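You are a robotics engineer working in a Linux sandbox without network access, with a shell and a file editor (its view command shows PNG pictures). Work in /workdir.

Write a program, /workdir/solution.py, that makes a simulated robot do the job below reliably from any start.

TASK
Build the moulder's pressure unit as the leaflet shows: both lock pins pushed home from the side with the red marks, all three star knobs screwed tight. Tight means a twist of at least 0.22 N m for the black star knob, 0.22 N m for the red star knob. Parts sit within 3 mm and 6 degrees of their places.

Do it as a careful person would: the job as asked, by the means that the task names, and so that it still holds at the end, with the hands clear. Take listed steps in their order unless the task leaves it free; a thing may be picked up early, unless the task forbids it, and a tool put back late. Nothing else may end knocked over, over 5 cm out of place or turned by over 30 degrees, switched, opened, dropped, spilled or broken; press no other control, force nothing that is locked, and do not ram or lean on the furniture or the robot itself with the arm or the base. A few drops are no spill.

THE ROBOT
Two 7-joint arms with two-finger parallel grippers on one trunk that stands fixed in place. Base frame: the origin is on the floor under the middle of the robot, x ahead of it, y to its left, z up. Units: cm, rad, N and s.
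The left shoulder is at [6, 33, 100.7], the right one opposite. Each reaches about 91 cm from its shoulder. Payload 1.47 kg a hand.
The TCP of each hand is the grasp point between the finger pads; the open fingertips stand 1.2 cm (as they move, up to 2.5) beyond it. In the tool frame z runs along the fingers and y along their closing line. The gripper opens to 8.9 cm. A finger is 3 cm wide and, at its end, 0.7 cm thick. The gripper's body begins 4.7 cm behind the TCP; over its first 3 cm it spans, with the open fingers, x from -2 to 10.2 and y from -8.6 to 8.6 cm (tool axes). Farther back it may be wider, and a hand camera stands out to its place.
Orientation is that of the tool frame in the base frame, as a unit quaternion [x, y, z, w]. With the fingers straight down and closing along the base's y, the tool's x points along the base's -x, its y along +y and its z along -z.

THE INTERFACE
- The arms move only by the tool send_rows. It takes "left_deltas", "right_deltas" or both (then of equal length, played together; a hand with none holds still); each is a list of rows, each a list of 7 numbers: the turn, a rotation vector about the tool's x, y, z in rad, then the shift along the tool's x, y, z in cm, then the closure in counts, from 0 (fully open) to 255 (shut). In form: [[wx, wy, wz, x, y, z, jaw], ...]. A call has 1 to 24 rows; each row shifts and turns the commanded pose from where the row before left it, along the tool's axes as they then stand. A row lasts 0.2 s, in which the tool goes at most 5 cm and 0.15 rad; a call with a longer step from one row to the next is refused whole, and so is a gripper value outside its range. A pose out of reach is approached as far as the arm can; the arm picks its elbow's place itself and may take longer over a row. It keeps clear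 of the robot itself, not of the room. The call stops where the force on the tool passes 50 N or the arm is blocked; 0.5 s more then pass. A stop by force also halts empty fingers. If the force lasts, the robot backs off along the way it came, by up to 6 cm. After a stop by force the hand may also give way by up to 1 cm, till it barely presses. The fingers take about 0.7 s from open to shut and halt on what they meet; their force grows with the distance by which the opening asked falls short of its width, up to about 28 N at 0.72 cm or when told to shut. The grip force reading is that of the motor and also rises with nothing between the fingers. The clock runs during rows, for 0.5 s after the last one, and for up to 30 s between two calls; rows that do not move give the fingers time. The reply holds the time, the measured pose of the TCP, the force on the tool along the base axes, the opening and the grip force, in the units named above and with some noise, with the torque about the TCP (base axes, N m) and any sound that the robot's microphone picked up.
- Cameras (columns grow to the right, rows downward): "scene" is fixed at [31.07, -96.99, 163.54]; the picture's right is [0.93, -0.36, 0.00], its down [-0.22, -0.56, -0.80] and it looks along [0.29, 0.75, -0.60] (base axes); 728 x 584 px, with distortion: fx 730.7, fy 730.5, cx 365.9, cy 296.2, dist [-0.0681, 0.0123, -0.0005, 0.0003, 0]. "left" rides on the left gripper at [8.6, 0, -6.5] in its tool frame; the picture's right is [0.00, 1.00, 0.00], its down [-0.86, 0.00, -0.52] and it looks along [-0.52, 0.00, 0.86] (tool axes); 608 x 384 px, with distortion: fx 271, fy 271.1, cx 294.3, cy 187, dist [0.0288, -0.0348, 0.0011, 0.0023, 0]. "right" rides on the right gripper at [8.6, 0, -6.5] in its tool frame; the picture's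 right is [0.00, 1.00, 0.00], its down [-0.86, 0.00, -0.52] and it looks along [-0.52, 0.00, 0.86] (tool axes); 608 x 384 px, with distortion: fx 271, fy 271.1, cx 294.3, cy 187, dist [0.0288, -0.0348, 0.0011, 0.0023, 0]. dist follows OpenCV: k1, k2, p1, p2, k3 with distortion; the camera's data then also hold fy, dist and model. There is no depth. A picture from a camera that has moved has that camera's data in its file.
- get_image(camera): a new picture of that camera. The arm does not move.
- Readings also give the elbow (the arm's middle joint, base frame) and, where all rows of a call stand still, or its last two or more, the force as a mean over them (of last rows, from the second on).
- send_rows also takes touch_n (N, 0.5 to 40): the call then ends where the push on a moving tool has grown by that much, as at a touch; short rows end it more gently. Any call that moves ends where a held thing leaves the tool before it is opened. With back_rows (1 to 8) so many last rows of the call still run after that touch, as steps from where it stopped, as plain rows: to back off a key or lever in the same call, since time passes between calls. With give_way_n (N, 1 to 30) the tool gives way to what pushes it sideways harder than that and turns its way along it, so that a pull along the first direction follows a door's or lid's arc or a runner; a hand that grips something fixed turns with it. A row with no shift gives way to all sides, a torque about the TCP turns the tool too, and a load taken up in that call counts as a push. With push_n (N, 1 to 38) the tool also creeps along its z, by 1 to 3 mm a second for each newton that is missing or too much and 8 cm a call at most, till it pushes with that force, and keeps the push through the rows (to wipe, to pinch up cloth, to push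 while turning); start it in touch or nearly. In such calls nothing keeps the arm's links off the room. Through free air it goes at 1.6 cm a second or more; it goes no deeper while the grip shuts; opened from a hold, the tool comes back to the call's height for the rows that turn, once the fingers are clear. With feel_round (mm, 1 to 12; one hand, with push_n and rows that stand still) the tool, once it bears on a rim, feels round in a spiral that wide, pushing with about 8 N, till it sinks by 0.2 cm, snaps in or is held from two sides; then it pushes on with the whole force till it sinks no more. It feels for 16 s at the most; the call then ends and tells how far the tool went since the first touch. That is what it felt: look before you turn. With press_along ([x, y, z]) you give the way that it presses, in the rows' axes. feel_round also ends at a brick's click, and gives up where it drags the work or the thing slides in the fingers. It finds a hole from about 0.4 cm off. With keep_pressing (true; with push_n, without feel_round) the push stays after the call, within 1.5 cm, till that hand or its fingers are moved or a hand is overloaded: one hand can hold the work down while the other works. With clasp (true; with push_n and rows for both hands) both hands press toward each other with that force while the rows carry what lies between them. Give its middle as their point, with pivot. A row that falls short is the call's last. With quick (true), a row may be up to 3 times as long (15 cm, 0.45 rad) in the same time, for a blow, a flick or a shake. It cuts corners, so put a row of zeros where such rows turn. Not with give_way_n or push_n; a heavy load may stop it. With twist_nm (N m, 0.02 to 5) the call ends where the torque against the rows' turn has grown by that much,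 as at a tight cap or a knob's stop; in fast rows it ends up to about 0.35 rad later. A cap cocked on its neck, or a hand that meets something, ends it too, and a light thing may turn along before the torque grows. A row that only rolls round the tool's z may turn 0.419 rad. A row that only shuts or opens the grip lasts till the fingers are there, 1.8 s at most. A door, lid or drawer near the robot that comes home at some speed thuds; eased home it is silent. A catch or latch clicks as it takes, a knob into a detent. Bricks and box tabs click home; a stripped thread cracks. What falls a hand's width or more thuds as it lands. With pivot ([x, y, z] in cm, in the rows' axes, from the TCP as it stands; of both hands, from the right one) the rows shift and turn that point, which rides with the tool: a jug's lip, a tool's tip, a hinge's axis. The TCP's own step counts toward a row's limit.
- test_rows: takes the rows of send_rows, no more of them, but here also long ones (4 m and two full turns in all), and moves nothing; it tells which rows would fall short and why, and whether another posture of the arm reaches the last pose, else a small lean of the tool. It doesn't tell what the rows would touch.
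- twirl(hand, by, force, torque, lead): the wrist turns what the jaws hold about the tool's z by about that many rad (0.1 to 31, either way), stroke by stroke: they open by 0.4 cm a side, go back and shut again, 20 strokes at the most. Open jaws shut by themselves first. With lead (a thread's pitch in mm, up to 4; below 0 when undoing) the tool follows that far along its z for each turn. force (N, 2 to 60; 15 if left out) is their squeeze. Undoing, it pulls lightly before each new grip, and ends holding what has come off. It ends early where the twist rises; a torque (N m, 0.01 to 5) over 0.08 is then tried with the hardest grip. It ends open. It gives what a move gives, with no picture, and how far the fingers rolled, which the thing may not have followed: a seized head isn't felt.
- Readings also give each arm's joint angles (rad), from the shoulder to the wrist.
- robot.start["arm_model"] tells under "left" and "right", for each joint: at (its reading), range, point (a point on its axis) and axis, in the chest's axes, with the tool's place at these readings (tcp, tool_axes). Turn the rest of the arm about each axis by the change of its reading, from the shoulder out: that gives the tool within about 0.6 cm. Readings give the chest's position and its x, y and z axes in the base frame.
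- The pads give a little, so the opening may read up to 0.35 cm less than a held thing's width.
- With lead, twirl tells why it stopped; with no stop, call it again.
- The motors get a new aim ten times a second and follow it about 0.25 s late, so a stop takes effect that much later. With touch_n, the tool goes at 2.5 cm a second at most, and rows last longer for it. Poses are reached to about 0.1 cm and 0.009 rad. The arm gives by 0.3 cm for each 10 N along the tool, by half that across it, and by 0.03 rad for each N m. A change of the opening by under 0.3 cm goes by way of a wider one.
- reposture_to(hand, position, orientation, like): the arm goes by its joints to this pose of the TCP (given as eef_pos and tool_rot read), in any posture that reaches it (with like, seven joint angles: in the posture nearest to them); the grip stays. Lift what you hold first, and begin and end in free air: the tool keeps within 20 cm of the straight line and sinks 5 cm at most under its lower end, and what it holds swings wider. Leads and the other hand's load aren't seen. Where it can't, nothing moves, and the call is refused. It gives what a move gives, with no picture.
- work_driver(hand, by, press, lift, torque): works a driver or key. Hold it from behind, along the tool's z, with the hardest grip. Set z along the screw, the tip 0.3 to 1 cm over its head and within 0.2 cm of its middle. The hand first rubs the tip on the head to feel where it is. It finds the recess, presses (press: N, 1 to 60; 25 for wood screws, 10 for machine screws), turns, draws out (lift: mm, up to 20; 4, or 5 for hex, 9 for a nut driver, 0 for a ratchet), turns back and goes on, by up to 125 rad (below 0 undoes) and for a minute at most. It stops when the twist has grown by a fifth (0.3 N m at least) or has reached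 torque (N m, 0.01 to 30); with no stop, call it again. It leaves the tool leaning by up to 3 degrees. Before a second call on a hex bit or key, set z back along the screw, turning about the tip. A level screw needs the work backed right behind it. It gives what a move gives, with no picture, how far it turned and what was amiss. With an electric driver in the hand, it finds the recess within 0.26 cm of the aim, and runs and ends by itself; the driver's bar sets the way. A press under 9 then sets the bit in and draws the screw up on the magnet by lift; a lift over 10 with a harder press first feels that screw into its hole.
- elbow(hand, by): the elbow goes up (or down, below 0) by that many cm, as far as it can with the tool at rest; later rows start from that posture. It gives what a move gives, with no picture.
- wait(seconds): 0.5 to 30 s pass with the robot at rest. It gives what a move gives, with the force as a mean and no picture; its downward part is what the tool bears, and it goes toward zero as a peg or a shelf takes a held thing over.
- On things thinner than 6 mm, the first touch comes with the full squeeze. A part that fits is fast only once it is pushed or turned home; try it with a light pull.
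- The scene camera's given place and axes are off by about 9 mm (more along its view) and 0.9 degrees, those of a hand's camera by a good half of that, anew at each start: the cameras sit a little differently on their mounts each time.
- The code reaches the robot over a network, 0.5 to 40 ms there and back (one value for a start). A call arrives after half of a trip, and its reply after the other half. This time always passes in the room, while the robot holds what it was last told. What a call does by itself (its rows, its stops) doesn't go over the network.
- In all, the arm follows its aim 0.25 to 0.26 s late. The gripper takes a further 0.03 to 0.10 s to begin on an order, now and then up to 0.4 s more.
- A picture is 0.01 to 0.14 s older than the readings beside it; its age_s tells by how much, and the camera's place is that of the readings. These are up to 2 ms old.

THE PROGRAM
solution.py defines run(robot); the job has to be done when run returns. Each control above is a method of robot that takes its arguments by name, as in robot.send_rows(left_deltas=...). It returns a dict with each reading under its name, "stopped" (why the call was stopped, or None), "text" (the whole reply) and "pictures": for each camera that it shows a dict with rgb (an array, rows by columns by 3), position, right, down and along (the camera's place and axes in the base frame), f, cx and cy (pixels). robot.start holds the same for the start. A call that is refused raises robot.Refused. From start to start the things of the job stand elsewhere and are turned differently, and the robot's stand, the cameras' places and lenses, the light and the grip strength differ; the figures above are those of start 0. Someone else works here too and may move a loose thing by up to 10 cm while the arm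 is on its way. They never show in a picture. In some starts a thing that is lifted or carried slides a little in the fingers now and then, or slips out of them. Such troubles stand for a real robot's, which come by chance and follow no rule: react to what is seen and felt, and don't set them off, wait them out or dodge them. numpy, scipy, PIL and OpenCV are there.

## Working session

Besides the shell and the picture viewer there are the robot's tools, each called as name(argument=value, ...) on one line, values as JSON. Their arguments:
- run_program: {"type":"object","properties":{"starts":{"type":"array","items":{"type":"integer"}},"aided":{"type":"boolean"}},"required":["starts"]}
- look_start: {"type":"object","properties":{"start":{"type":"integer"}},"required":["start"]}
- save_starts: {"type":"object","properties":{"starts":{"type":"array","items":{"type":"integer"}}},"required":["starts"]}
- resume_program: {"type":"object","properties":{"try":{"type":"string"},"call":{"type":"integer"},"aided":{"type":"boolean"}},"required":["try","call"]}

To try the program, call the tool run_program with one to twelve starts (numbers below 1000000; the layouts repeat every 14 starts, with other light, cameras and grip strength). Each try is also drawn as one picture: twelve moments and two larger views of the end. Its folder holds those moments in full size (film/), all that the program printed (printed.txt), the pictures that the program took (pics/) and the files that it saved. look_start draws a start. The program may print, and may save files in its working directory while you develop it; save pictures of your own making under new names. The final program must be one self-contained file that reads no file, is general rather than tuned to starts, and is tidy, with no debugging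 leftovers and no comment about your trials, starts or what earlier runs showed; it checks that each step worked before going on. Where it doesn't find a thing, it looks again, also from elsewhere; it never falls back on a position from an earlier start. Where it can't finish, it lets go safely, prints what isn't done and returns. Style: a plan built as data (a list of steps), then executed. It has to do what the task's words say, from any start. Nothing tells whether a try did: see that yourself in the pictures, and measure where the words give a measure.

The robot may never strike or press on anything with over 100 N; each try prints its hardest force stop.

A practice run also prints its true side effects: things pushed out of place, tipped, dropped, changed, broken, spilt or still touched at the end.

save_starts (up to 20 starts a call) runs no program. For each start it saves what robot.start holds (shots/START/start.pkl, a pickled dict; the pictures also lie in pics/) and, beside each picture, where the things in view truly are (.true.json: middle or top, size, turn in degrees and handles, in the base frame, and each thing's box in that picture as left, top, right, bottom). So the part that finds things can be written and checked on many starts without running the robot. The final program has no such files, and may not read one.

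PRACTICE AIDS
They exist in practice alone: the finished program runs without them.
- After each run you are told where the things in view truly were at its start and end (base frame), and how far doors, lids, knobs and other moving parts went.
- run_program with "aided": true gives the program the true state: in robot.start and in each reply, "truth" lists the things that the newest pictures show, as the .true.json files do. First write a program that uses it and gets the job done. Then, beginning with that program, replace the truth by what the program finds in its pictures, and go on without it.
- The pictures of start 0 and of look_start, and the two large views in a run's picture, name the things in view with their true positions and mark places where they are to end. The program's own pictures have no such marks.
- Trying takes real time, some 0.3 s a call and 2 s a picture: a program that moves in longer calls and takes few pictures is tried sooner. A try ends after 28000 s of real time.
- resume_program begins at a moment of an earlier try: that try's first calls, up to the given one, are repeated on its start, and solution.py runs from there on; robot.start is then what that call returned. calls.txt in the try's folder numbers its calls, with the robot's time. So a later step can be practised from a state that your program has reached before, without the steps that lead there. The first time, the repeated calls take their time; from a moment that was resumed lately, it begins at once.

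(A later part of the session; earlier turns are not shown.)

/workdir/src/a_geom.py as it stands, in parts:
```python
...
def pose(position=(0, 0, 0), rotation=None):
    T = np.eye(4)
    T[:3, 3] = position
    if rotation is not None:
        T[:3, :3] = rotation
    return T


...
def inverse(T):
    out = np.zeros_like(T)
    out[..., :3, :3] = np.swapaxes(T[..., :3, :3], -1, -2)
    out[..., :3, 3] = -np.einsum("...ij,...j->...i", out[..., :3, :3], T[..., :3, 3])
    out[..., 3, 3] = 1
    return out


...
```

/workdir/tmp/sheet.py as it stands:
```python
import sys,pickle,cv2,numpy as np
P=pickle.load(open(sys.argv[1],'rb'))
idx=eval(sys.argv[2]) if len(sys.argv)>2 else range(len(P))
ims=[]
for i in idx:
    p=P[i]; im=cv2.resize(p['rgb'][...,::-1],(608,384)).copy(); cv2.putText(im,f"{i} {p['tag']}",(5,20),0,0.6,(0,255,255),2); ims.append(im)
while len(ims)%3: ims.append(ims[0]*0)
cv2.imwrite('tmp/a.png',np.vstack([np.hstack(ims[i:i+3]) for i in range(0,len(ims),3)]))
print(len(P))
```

```bash
cd /workdir; cat tmp/exp0.py | head -120; python3 - <<'E'
import pickle,numpy as np
np.set_printoptions(precision=3,suppress=True)
d=pickle.load(open('tmp/ba4.pkl','rb'))
for x in d:
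    if isinstance(x,dict): print({k:(round(float(v),3) if np.ndim(v)==0 else v.tolist() if np.size(v)<3 else '..') for k,v in x.items()})
P=pickle.load(open('runs/014_start14/pics.pkl','rb'))
print([ (p['cam'],p['tag']) for p in P]); print(P[0].keys()); 
for t in P[1]['truth']: print(t)
E
```

```text
exec(open('/workdir/tmp/kin0.py').read())
import time
np.set_printoptions(precision=2,suppress=True,linewidth=170)
def tipz(w): return 1.2+np.sqrt(5.5**2-(w/2-0.9)**2)-4.204
def jawof(w): return float(np.interp(-w,[-8.9,-6.78,-4.67,-2.61,-1.18,-0.57,0],[0,60,120,180,220,240,255]))
def G(p,c,t=0,w=None):
    h=heading(c); z=np.sin(np.radians(t))*h-np.cos(np.radians(t))*Z; x=np.cos(np.radians(t))*h+np.sin(np.radians(t))*Z
    return pose(np.array(p,float)-(z*tipz(w) if w else 0),np.column_stack([x,np.cross(z,x),z]))
class E(Dev):
    def __init__(s,robot):
        Dev.__init__(s,robot); s.cmd={}; s.n=0
        for h in s.jaw:
            s.jaw[h]=255 if s.r[h+'_gripper_force']>10 else jawof(s.r[h+'_opening'])
    def rows(s,h,Ts,jaw=None,lin=4.5,ang=0.14,**kw):
        if jaw is not None: s.jaw[h]=jaw
        c=s.cmd.get(h,s.T(h)); rows=[]
        for T in Ts:
            d,a=gap(c,T); n=int(max(1,np.ceil(d/lin),np.ceil(np.radians(a)/ang))); c0=c
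            for i in range(1,n+1):
                nx=blend(c0,T,i/n); rows.append([*map(float,step_of(inverse(c)@nx)),s.jaw[h]]); c=nx
        s.cmd[h]=c
        for i in range(0,len(rows),24):
            s.r=s.robot.send_rows(**{h+'_deltas':rows[i:i+24]},**kw); s.n+=1
            if s.r['stopped'] and 'as was asked' not in s.r['stopped']: s.say(h,'STOP'); print(s.r['stopped'])
            if s.r['stopped']: s.cmd[h]=s.T(h); break
        return s.r
    def say(s,h,tag):
        r=s.r; T=s.T(h)
        extra={k:v for k,v in r.items() if not k.startswith(('left_','right_','chest','text','time','pictures','truth','stop')) and 'joints allow' not in k}
        print(f"[{s.n}] t{r['time_s']} {tag}: tip",T[:3,3]+T[:3,2]*tipz(r[h+'_opening']),'F',r.get(h+'_mean force',r[h+'_contact_force']),'M',r[h+'_moment'],'open',r[h+'_opening'],r[h+'_gripper_force'],(r['stopped'] or '')[:90],extra or '')
    def fine(s,h,T,n=2):
        for i in range(n):
            m=s.T(h); d,a=gap(m,T)
            if d<0.04 and a<0.25: break
            s.rows(h,[s.cmd.get(h,m)@inverse(m)@T])
    def fly(s,h,T,z=98,via=None):
        c=s.cmd.get(h,s.T(h))
        def high(T):
            U=moved(T,(0,0,max(0,z-T[2,3])))
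            for k in range(20):
                if s.k[h].ik(U)[1][0]<0.1: break
                v=U[:3,3]-s.k[h].pt[0]; v[2]=0; U=moved(U,-unit(v))
            return U
        A,B=high(c),high(T)
        def ct(T): return np.degrees(np.arctan2(T[1,1],T[0,1]))+90, np.degrees(np.arcsin(T[2,0]))
        (c0,t0),(c1,t1)=ct(A),ct(B)
        def bearing(T): v=T[:3,3]-s.k[h].pt[0]; return np.degrees(np.arctan2(v[1],v[0]))
        q7=s.r[h+'_joint angles'][6]*(1 if h=='left' else -1)
        c0=c0-360*np.round((c0-bearing(A)-np.degrees(q7))/360); c1=c1-360*np.round((c1-bearing(B))/360)
        n=int(max(1,abs(c1-c0)/20,gap(A,B)[0]/8)); n=int(max(np.ceil(abs(c1-c0)/7.5),np.ceil(gap(A,B)[0]/4.4),np.ceil(abs(t1-t0)/7),1))
        s.rows(h,[A]+[G(A[:3,3]+(B[:3,3]-A[:3,3])*u,c0+(c1-c0)*u,t0+(t1-t0)*u) for u in np.linspace(0,1,n+1)[1:]]+[T])
        if gap(s.T(h),T)[0]>0.5 or gap(s.T(h),T)[1]>2: s.say(h,'SHORT'); print(s.r[h+'_joint angles'],gap(s.T(h),T)); s.save(); raise SystemExit
    def by(s,h,v,**kw): return s.rows(h,[moved(s.cmd.get(h,s.T(h)),v)],**kw)
    def snap(s,h,tag=''):
        r=Dev.snap(s,h,tag); s.n+=1; s.pics[-1]['q']=s.r[h+'_joint angles']; return r
    def pick(s,h,T,w,up=6,tag=''):
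        s.jaw[h]=jawof(min(8.9,w+2.0)); s.fly(h,moved(T,(0,0,up))); s.fine(h,moved(T,(0,0,up)),1)
        s.by(h,(0,0,-up),lin=1.5); s.fine(h,T,1); s.rows(h,[s.cmd[h]],255); s.say(h,'grip '+tag); s.snap(h,'grip '+tag)
        s.by(h,(0,0,2.5),lin=0.7); c=s.cmd[h]; s.rows(h,[c,c,c]); s.say(h,'lifted')
    def drop(s,h,w,up=6):
        s.rows(h,[s.cmd[h]],jawof(min(8.9,w+1.6))); s.say(h,'open'); s.by(h,(0,0,up),lin=2)
    def truth(s,h,names):
        r=s.snap(h,'check')
        print('   truth',[(t['name'],t['centre'],t['yaw'],t['tilt']) for t in r['truth'] if any(n in t['name'] for n in names)])
    def feel(s,h,way,push=10,mm=3,n=3,**kw):
        T=s.T(h); a=[float(v) for v in T[:3,:3].T@np.array(way,float)]
        if mm: kw['feel_round']=mm
        t=s.r['time_s']
        s.r=s.robot.send_rows(**{h+'_deltas':[[0,0,0,0,0,0,s.jaw[h]]]*n},push_n=push,press_along=a,**kw); s.n+=1; s.cmd[h]=s.T(h)
        s.say(h,'feel %.1fs'%(s.r['time_s']-t)); print('     moved',s.T(h)[:3,3]-T[:3,3],'turned',np.degrees(rotation_vector(s.T(h)[:3,:3]@T[:3,:3].T)),'|',s.r['stopped'])
    def seat(s,h,T,depth,tag,push=8):
        """T: tool pose when seated; depth: how far above it first contact can be."""
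        s.fly(h,moved(T,(0,0,depth+0.5)),s.safe); s.fine(h,moved(T,(0,0,depth+0.5))); s.say(h,'above '+tag); s.snap(h,'above '+tag)
        s.by(h,(0,0,-depth-0.8),lin=0.25,touch_n=4); left=s.T(h)[2,3]-T[2,3]; s.say(h,'down, left %.2f'%left)
        if left>0.25:
            s.feel(h,-Z,push); left=s.T(h)[2,3]-T[2,3]; print('     left %.2f'%left)
        return left
    def where(s,h,name,near,tag):
        r=s.snap(h,tag); c=[t for t in r['truth'] if name in t['name']]
        t=min(c,key=lambda t:np.linalg.norm(np.array(t['centre'][:2])-near[:2])); print('   ',tag,t['centre'],t['yaw'],t['tilt']); return np.array(t['centre'])
    def put(s,h,T,depth,name,xy,push=8,ok=0.3,go=True):
        if go: s.fly(h,moved(T,(0,0,depth+0.5)),s.safe)
        s.fine(h,moved(T,(0,0,depth+0.5)))
        for k in range(3):
            c=s.where(h,name,np.array(xy),'above '+name); e=np.r_[np.array(xy)-c[:2],0]
            if np.abs(e).max()>0.06:
                T=moved(T,e+np.r_[(s.T(h)-T)[:2,3],0]); s.fine(h,moved(T,(0,0,depth+0.5)))
            s.by(h,(0,0,-depth-0.8),lin=0.25,touch_n=4); left=s.T(h)[2,3]-T[2,3]; s.say(h,'down, left %.2f'%left)
            if left>ok:
                s.feel(h,-Z,push); left=s.T(h)[2,3]-T[2,3]; print('     left %.2f'%left)
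            if left<=ok: return
            s.by(h,(0,0,depth+0.5-left),lin=0.5); s.fine(h,moved(T,(0,0,depth+0.5)))
        raise SystemExit
    def fly(s,h,T,z=98,via=None):
        c=s.cmd.get(h,s.T(h))
        def high(T):
            U=moved(T,(0,0,max(0,z-T[2,3])))
            for k in range(20):
                if s.k[h].ik(U)[1][0]<0.1: break
                v=U[:3,3]-s.k[h].pt[0]; v[2]=0; U=moved(U,-unit(v))
            return U
        A,B=high(c),high(T)
        if c[2,3]<z-0.5: s.rows(h,[A])
        q=s.k[h].ik(B)[0][0]; t=s.r['time_s']; q0=np.array(s.r[h+'_joint angles']); t0=time.time()
        s.r=s.robot.reposture_to(hand=h,position=[float(v) for v in B[:3,3]],orientation=[float(v) for v in Rotation.from_matrix(B[:3,:3]).as_quat()],like=[float(v) for v in q]); s.n+=1
        print('   reposture %.1fs (real %.1f) dq %.2f'%(s.r['time_s']-t,time.time()-t0,np.abs(q-q0).max()),'asked',q,'got',s.r[h+'_joint angles'],'err %.2f %.2f'%gap(s.T(h),B),s.r['stopped'])
        s.cmd[h]=s.T(h); s.rows(h,[T]); print('   then',s.r[h+'_joint angles'],'err %.2f %.2f'%gap(s.T(h),T))
        if gap(s.T(h),T)[0]>0.5 or gap(s.T(h),T)[1]>2: s.say(h,'SHORT'); raise SystemExit
{'left': '..', 'right': '..', 'scene': '..', 'c00': '..', 'c01': '..', 'c02': '..', 'c03': '..', 'c04': '..', 'c05': '..', 'c06': '..', 'c07': '..', 'c08': '..', 'c09': '..', 'c10': '..', 'c11': '..', 'c12': '..', 'c13': '..', 'c14': '..', 'c15': '..', 'c16': '..', 'c17': '..', 'c18': '..', 'c19': '..', 'c20': '..', 'c21': '..', 'c22': '..', 'c23': '..'}
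{'bed_h': 1.317, 'bed_w': 14.969, 'pad_w': 9.97, 'pad_l': 15.048, 'pad_t': 0.164, 'mark_w': 3.421, 'mark_l': 1.787, 'mark_t': 0.02, 'mark_x': 9.516, 'mark_y': -6.143, 'sock_w': 2.687, 'sock_l': 3.487, 'sock_h': 3.977, 'sock_x': 10.015, 'dowel_d': 0.687, 'dowel_h': 2.8, 'dowel_x': 5.944, 'dowel_y': 4.528, 'up_h': 7.758, 'stud_d': 0.806, 'up_top': 10.425, 'head_d': 1.391, 'head_l': 1.229, 'pin_d': 0.543, 'g_w': 1.59, 'g_l': 12.971, 'g_h': 2.163, 'g_hole': 0.823, 'g_y': 4.509, 't_w': 10.321, 't_l': 11.076, 't_h': 0.65, 'p_w': 13.6, 'p_l': 10.981, 'p_h': 1.745, 'fl_d': 4.515, 'fl_t': 0.089, 'boss_d': 2.348, 'boss_h': 3.552, 'pstud_d': 0.715, 'p_top': 8.365, 'sl_d': 1.8, 'sl_h': 2.27, 'sl_hole': 0.824, 'bar_l': 24.0, 'bar_w': 3.235, 'bar_h': 0.993, 'bar_hole': 0.879, 'bar_x': 10.0, 'w_d': 2.607, 'w_h': 0.495, 'w_hole': 0.866, 'hub_d': 2.011, 'hub_h': 1.357, 'k_h': 2.616, 'k_d': 4.307, 'k_depth': 0.417, 'cap_d': 1.598, 'cap_h': 2.766}
[('left', 'survey'), ('left', 'survey'), ('left', 'survey'), ('left', 'survey'), ('left', 'bed'), ('left', 'bed'), ('left', 'bed'), ('left', 'bed'), ('right', 'survey'), ('right', 'survey'), ('right', 'survey'), ('right', 'survey'), ('right', 'bed'), ('right', 'bed'), ('right', 'bed'), ('right', 'bed'), ('right', 'close gap sleeve'), ('right', 'close red star knob')]
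dict_keys(['position', 'right', 'down', 'along', 'f', 'cx', 'cy', 'fy', 'dist', 'model', 'age_s', 'rgb', 'cam', 'tag', 'truth', 'q', 'Tleft', 'openleft', 'Tright', 'openright'])
{'name': 'moulder bed', 'centre': [66.0, 7.4, 77.0], 'size': [24.0, 15.1, 4.0], 'yaw': 83.0, 'tilt': 0, 'foot_top_z': [75.0, 79.0]}
{'name': 'side guide', 'centre': [76.3, 39.7, 76.1], 'size': [1.6, 13.0, 2.2], 'yaw': -119.0, 'tilt': 0, 'foot_top_z': [75.0, 77.2]}
{'name': 'bridge upright', 'centre': [59.5, -9.5, 80.2], 'size': [1.8, 2.6, 10.5], 'yaw': -90.0, 'tilt': 0, 'foot_top_z': [75.0, 85.5]}
{'name': 'lock pin', 'centre': [60.9, -22.0, 76.3], 'size': [1.4, 1.4, 5.4], 'yaw': -90.0, 'tilt': 90, 'foot_top_z': [75.6, 77.0]}
{'name': 'nylon washer', 'centre': [80.5, -10.5, 75.9], 'size': [2.6, 2.6, 0.5], 'yaw': -90.0, 'tilt': 0, 'foot_top_z': [75.7, 76.2]}
{'name': 'side guide', 'centre': [62.2, 49.3, 76.1], 'size': [1.6, 13.0, 2.2], 'yaw': 162.0, 'tilt': 0, 'foot_top_z': [75.0, 77.2]}
{'name': 'bridge upright', 'centre': [59.5, -16.0, 80.2], 'size': [1.8, 2.6, 10.5], 'yaw': -90.0, 'tilt': 0, 'foot_top_z': [75.0, 85.5]}
{'name': 'lock pin', 'centre': [60.9, -27.0, 76.3], 'size': [1.4, 1.4, 5.4], 'yaw': -90.0, 'tilt': 90, 'foot_top_z': [75.6, 77.0]}
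{'name': 'nylon washer', 'centre': [80.5, -17.0, 75.9], 'size': [2.6, 2.6, 0.5], 'yaw': -90.0, 'tilt': 0, 'foot_top_z': [75.7, 76.2]}
{'name': 'pressure plate', 'centre': [60.8, 29.7, 79.2], 'size': [13.6, 11.0, 8.4], 'yaw': 174.0, 'tilt': 0, 'foot_top_z': [75.0, 83.4]}
{'name': 'gap sleeve', 'centre': [54.9, -19.1, 76.1], 'size': [1.8, 1.8, 2.3], 'yaw': -53.0, 'tilt': 0, 'foot_top_z': [75.0, 77.3]}
{'name': 'bridge bar', 'centre': [81.5, 9.5, 76.5], 'size': [24.0, 3.2, 1.0], 'yaw': -90.0, 'tilt': 0, 'foot_top_z': [76.0, 77.0]}
{'name': 'black star knob', 'centre': [74.7, -14.8, 76.3], 'size': [4.2, 4.1, 2.7], 'yaw': 132.0, 'tilt': 0, 'foot_top_z': [75.0, 77.7]}
{'name': 'black star knob', 'centre': [75.1, -36.8, 75.3], 'size': [4.2, 4.1, 2.7], 'yaw': -119.0, 'tilt': 0, 'foot_top_z': [74.0, 76.7]}
{'name': 'red star knob', 'centre': [91.2, -28.1, 75.3], 'size': [4.2, 4.1, 2.7], 'yaw': -123.0, 'tilt': 0, 'foot_top_z': [74.0, 76.7]}
{'name': 'blue parts board', 'centre': [69.5, 9.5, 75.2], 'size': [80.0, 33.0, 2.4], 'yaw': -90.0, 'tilt': 0, 'foot_top_z': [74.0, 76.3]}
```

```bash
cd /workdir; python3 tmp/sheet.py runs/014_start14/pics.pkl 'range(0,12)'
```

```text
18
```

View /workdir/tmp/a.png

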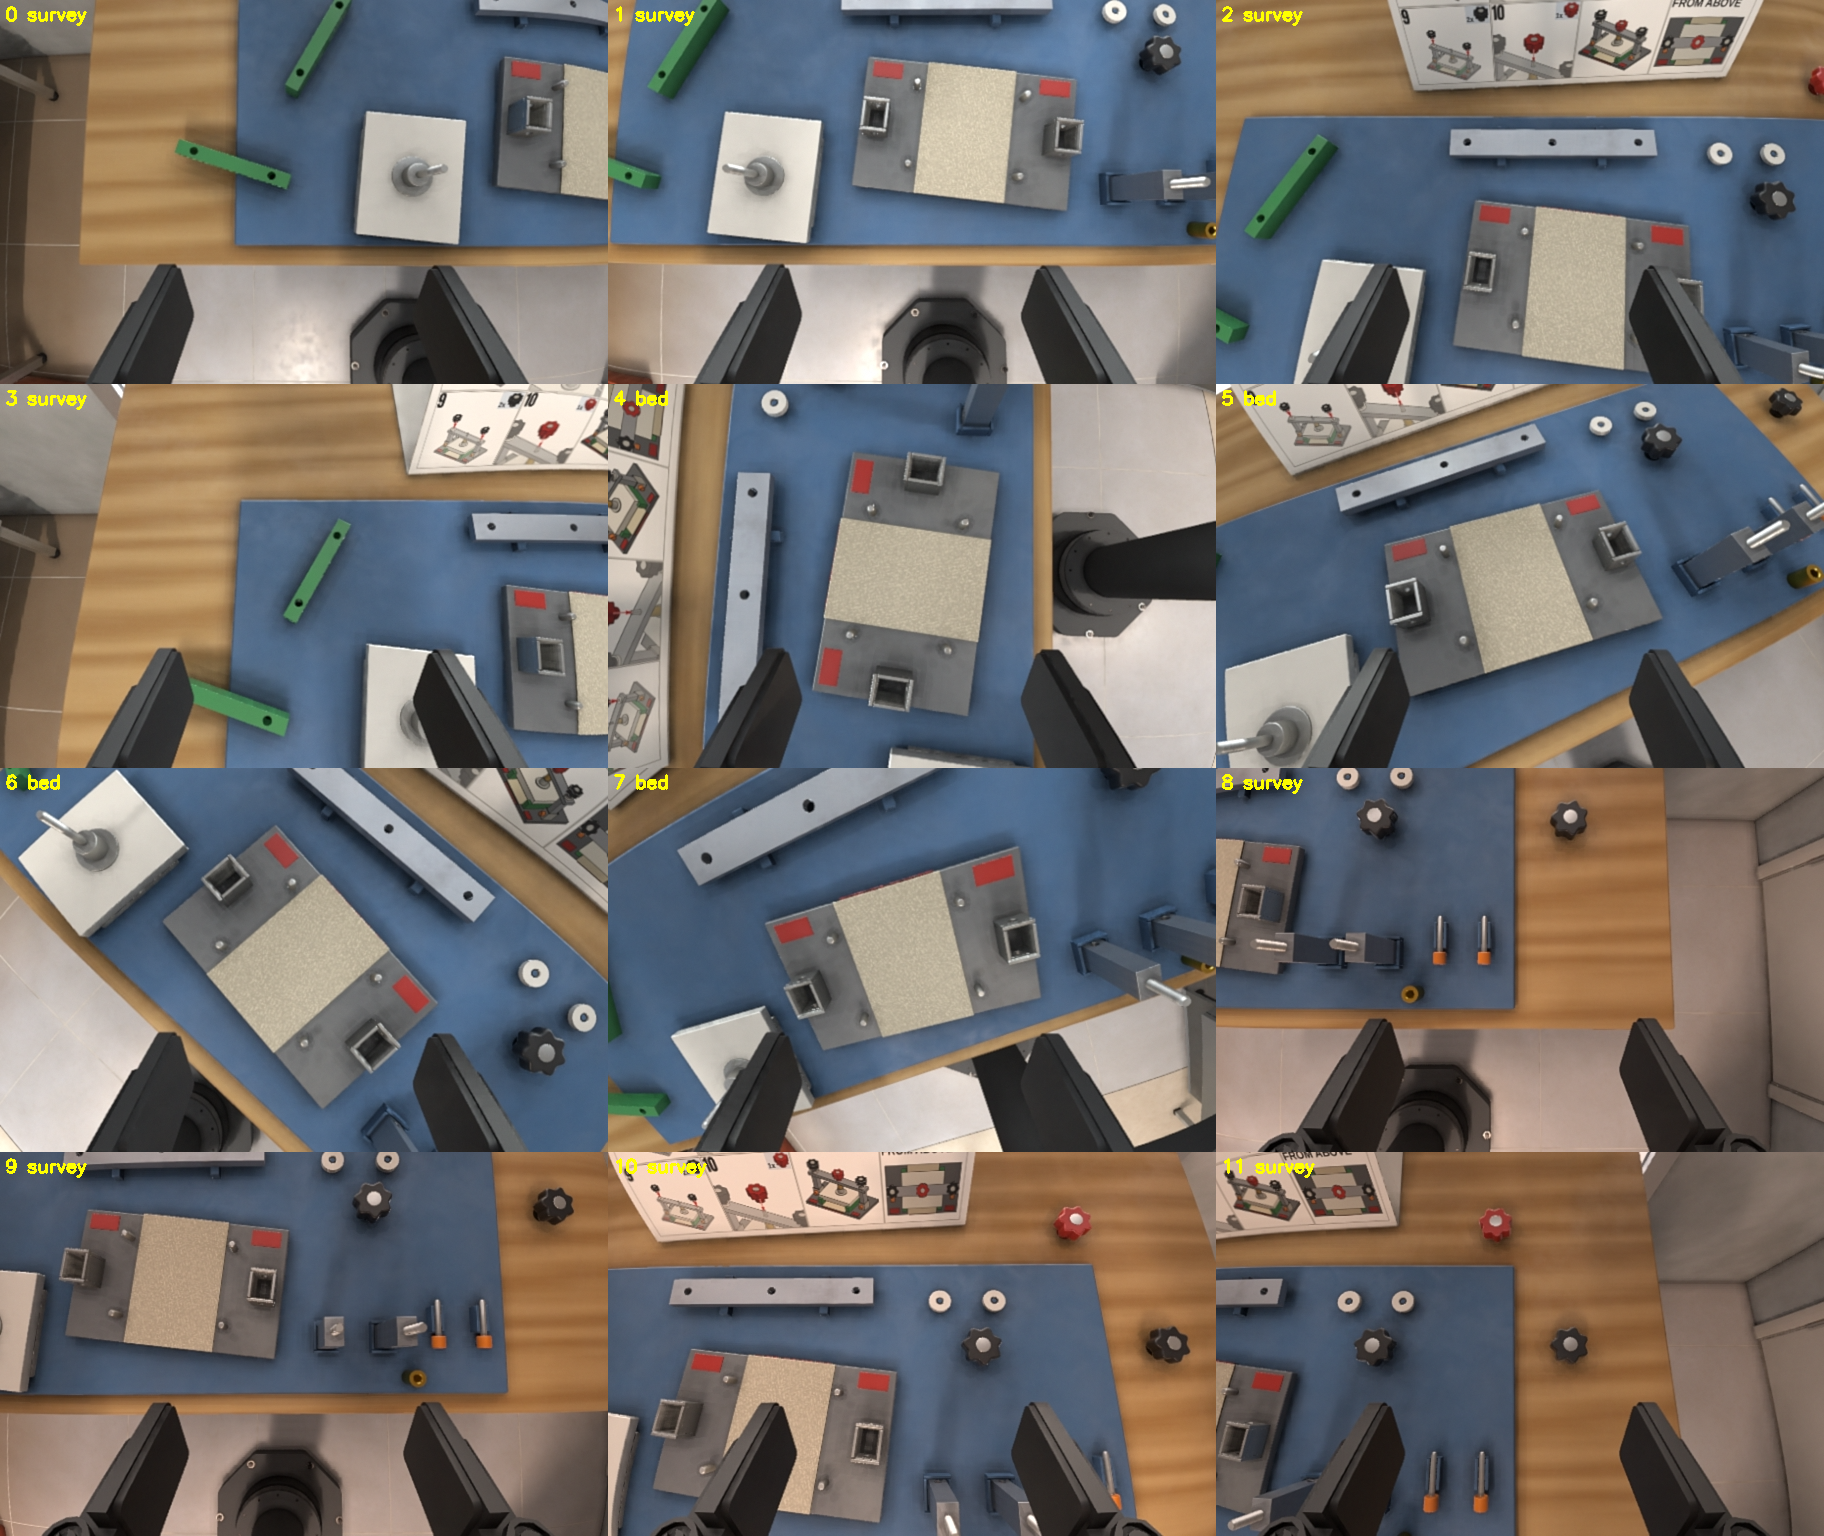

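```bash
cd /workdir; cat tmp/grip.py; python3 - <<'E'
import pickle,numpy as np
exec(open('src/a_geom.py').read())
np.set_printoptions(precision=5,suppress=True)
for r in ('014_start14','014_start23','013_start2'):
    P=pickle.load(open(f'runs/{r}/pics.pkl','rb'))
    for p in (P[0],P[5],P[-1]):
        C=pose(p['position'],np.column_stack([p['right'],p['down'],p['along']]))
        M=inverse(p['T'+p['cam']])@C
        print(p['cam'],p['position'],p['along'],M[:3,3],M[:3,2],M[:3,0],p['f'],p['cx'],p['cy'],p['rgb'].shape)
E
python3 - <<'E'
import pickle
for r in ('005','006','007','008','009'):
    P=pickle.load(open(f'/workdir/runs/{r}_start1/pics.pkl','rb')); print(r,[(i,p['cam'][0],p['tag']) for i,p in enumerate(P)]); print(P[0].keys())
E
```

```text
exec(open('/workdir/tmp/ba.py').read())
P=pickle.load(open('runs/006_start1/pics.pkl','rb'))
def ortho(v,F,w,h,s):
    u,w_=np.meshgrid(np.arange(-w,w,1/s),np.arange(h,-h,-1/s))
    uv=v.px(apply(inverse(v.T())@F,np.stack([u,w_,0*u],-1))).astype('f4')
    im=cv2.remap(v.p['rgb'][...,::-1].copy(),uv[...,0],uv[...,1],cv2.INTER_CUBIC); im=(255*(im/255.)**.5).astype('u1')
    ov=im.copy()
    for i in range(-int(w),int(w)+1,2):
        cv2.line(ov,(int((i+w)*s),0),(int((i+w)*s),im.shape[0]),(0,255,255),1); cv2.putText(im,str(i),(int((i+w)*s)+2,12),0,0.4,(0,0,255))
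    for i in range(-int(h),int(h)+1,2):
        cv2.line(ov,(0,int((h-i)*s)),(im.shape[1],int((h-i)*s)),(0,255,255),1); cv2.putText(im,str(i+8),(2,int((h-i)*s)-2),0,0.4,(0,0,255))
    return cv2.addWeighted(im,0.85,ov,0.15,0)
ims=[]
for i in range(3):
    v=V(P[i]); T=P[i]['Tright']; r=np.array(P[i]['right'])
    ax=T[:3,0] if i==0 else T[:3,1]; ax=ax*np.sign(ax@r)
    ims.append(ortho(v,pose(T[:3,3]+8*Z,np.column_stack([ax,Z,np.cross(ax,Z)])),14,14,22))
cv2.imwrite('tmp/a.png',np.hstack(ims))
left [ 57.03  42.   106.96] [ 0.0677  0.0015 -0.9978] [ 8.5603   0.00755 -6.46406] [-0.51556 -0.00103  0.85696] [-0.00112  1.       0.00056] 271.0 294.3 187.0 (384, 608, 3)
left [ 57.23  11.13 101.67] [ 0.3294 -0.1397 -0.9338] [ 8.61546  0.00718 -6.4825 ] [-0.51517 -0.00118  0.85709] [-0.00165  1.       0.0003 ] 271.0 294.3 187.0 (384, 608, 3)
right [ 86.28 -28.4   95.7 ] [ 0.241   0.0156 -0.9704] [ 8.62061 -0.0364  -6.45763] [-0.51431  0.00045  0.85761] [-0.00048  0.99999 -0.00078] 271.0 294.3 187.0 (384, 608, 3)
left [ 57.06  41.94 106.95] [ 0.0636  0.0012 -0.9979] [ 8.60451  0.0525  -6.47342] [-0.51571  0.00074  0.85667] [-0.00154  1.      -0.00181] 271.0 294.3 187.0 (384, 608, 3)
left [ 56.56  12.94 101.57] [ 0.3299 -0.1258 -0.9356] [ 8.61039 -0.00187 -6.45821] [-0.51596 -0.00082  0.85662] [-0.00217  0.99997 -0.00027] 271.0 294.3 187.0 (384, 608, 3)
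right [ 85.34 -29.38  95.69] [ 0.2418  0.0057 -0.9703] [ 8.62954  0.00881 -6.48608] [-0.51611 -0.00007  0.85651] [0.00013 0.99996 0.00001] 271.0 294.3 187.0 (384, 608, 3)
left [ 57.01  41.95 106.94] [ 0.0709  0.0009 -0.9975] [ 8.60616  0.02497 -6.45067] [-0.51655  0.00004  0.85628] [-0.00039  1.00001 -0.00029] 271.0 294.3 187.0 (384, 608, 3)
left [ 56.57  10.41 101.66] [ 0.3267 -0.1439 -0.9341] [ 8.62371 -0.00257 -6.43829] [-0.51874 -0.0004   0.85492] [-0.00009  1.       0.00039] 271.0 294.3 187.0 (384, 608, 3)
right [ 72.2  -36.92 100.68] [-0.0199  0.0009 -0.9998] [ 8.64461 -0.05548 -6.44812] [-0.51784  0.00124  0.85548] [-0.0002   1.00002 -0.00161] 271.0 294.3 187.0 (384, 608, 3)
005 [(0, 'r', 'gripper side'), (1, 'r', 'gripper back'), (2, 'r', 'gripper back 200'), (3, 'r', 'grip upright'), (4, 'r', 'above socket'), (5, 'r', 'check'), (6, 'r', 'grip upright'), (7, 'r', 'above socket'), (8, 'r', 'check'), (9, 'r', 'grip pin')]
dict_keys(['position', 'right', 'down', 'along', 'f', 'cx', 'cy', 'fy', 'dist', 'model', 'age_s', 'rgb', 'cam', 'tag', 'Tleft', 'openleft', 'Tright', 'openright', 'truth', 'q'])
006 [(0, 's', 'side'), (1, 's', 'back'), (2, 's', 'back200'), (3, 'r', 'grip upright'), (4, 'r', 'check'), (5, 'r', 'grip upright'), (6, 'r', 'check'), (7, 'r', 'grip pin'), (8, 'r', 'before hole'), (9, 'r', 'pin in'), (10, 'r', 'check'), (11, 'r', 'check'), (12, 'r', 'check'), (13, 'r', 'check'), (14, 'r', 'grip pin'), (15, 'r', 'before hole'), (16, 'r', 'pin in'), (17, 'r', 'check'), (18, 'r', 'check'), (19, 'r', 'check'), (20, 'r', 'check')]
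dict_keys(['position', 'right', 'down', 'along', 'f', 'cx', 'cy', 'fy', 'dist', 'model', 'age_s', 'rgb', 'cam', 'tag', 'Tright', 'Tleft', 'openright', 'openleft'])
007 [(0, 'l', 'grip guide'), (1, 'l', 'above guide'), (2, 'l', 'check'), (3, 'l', 'grip guide'), (4, 'l', 'above guide')]
dict_keys(['position', 'right', 'down', 'along', 'f', 'cx', 'cy', 'fy', 'dist', 'model', 'age_s', 'rgb', 'cam', 'tag', 'Tleft', 'openleft', 'Tright', 'openright', 'truth', 'q'])
008 [(0, 'l', 'above guide'), (1, 'l', 'check'), (2, 'l', 'grip plate'), (3, 'l', 'above plate'), (4, 'l', 'plate placed'), (5, 'r', 'grip sleeve'), (6, 'r', 'above sleeve'), (7, 'r', 'check')]
dict_keys(['position', 'right', 'down', 'along', 'f', 'cx', 'cy', 'fy', 'dist', 'model', 'age_s', 'rgb', 'cam', 'tag', 'Tleft', 'openleft', 'Tright', 'openright', 'truth', 'q'])
009 [(0, 'l', 'grip bar'), (1, 'l', 'bar up'), (2, 'l', 'check'), (3, 'l', 'above bar'), (4, 'l', 'check'), (5, 'l', 'check'), (6, 'r', 'grip washer'), (7, 'r', 'above washer'), (8, 'r', 'check'), (9, 'r', 'grip washer'), (10, 'r', 'above washer'), (11, 'r', 'check'), (12, 'r', 'grip knob'), (13, 'r', 'above stud'), (14, 'r', 'on stud')]
dict_keys(['position', 'right', 'down', 'along', 'f', 'cx', 'cy', 'fy', 'dist', 'model', 'age_s', 'rgb', 'cam', 'tag', 'Tleft', 'openleft', 'Tright', 'openright', 'truth', 'q'])
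```

```bash
cd /workdir; python3 - <<'E'
import pickle,cv2,numpy as np
L=[('005',4),('006',7),('006',8),('007',1),('008',3),('008',6),('009',3),('009',7),('009',13)]
ims=[]
for r,i in L:
    p=pickle.load(open(f'runs/{r}_start1/pics.pkl','rb'))[i]; im=p['rgb'][...,::-1].copy(); cv2.putText(im,f"{r}/{i} {p['tag']}",(5,20),0,0.6,(0,255,255),2); ims.append(im)
cv2.imwrite('tmp/a.png',np.vstack([np.hstack(ims[i:i+3]) for i in range(0,9,3)]))
E
```

```text
(no output)
```

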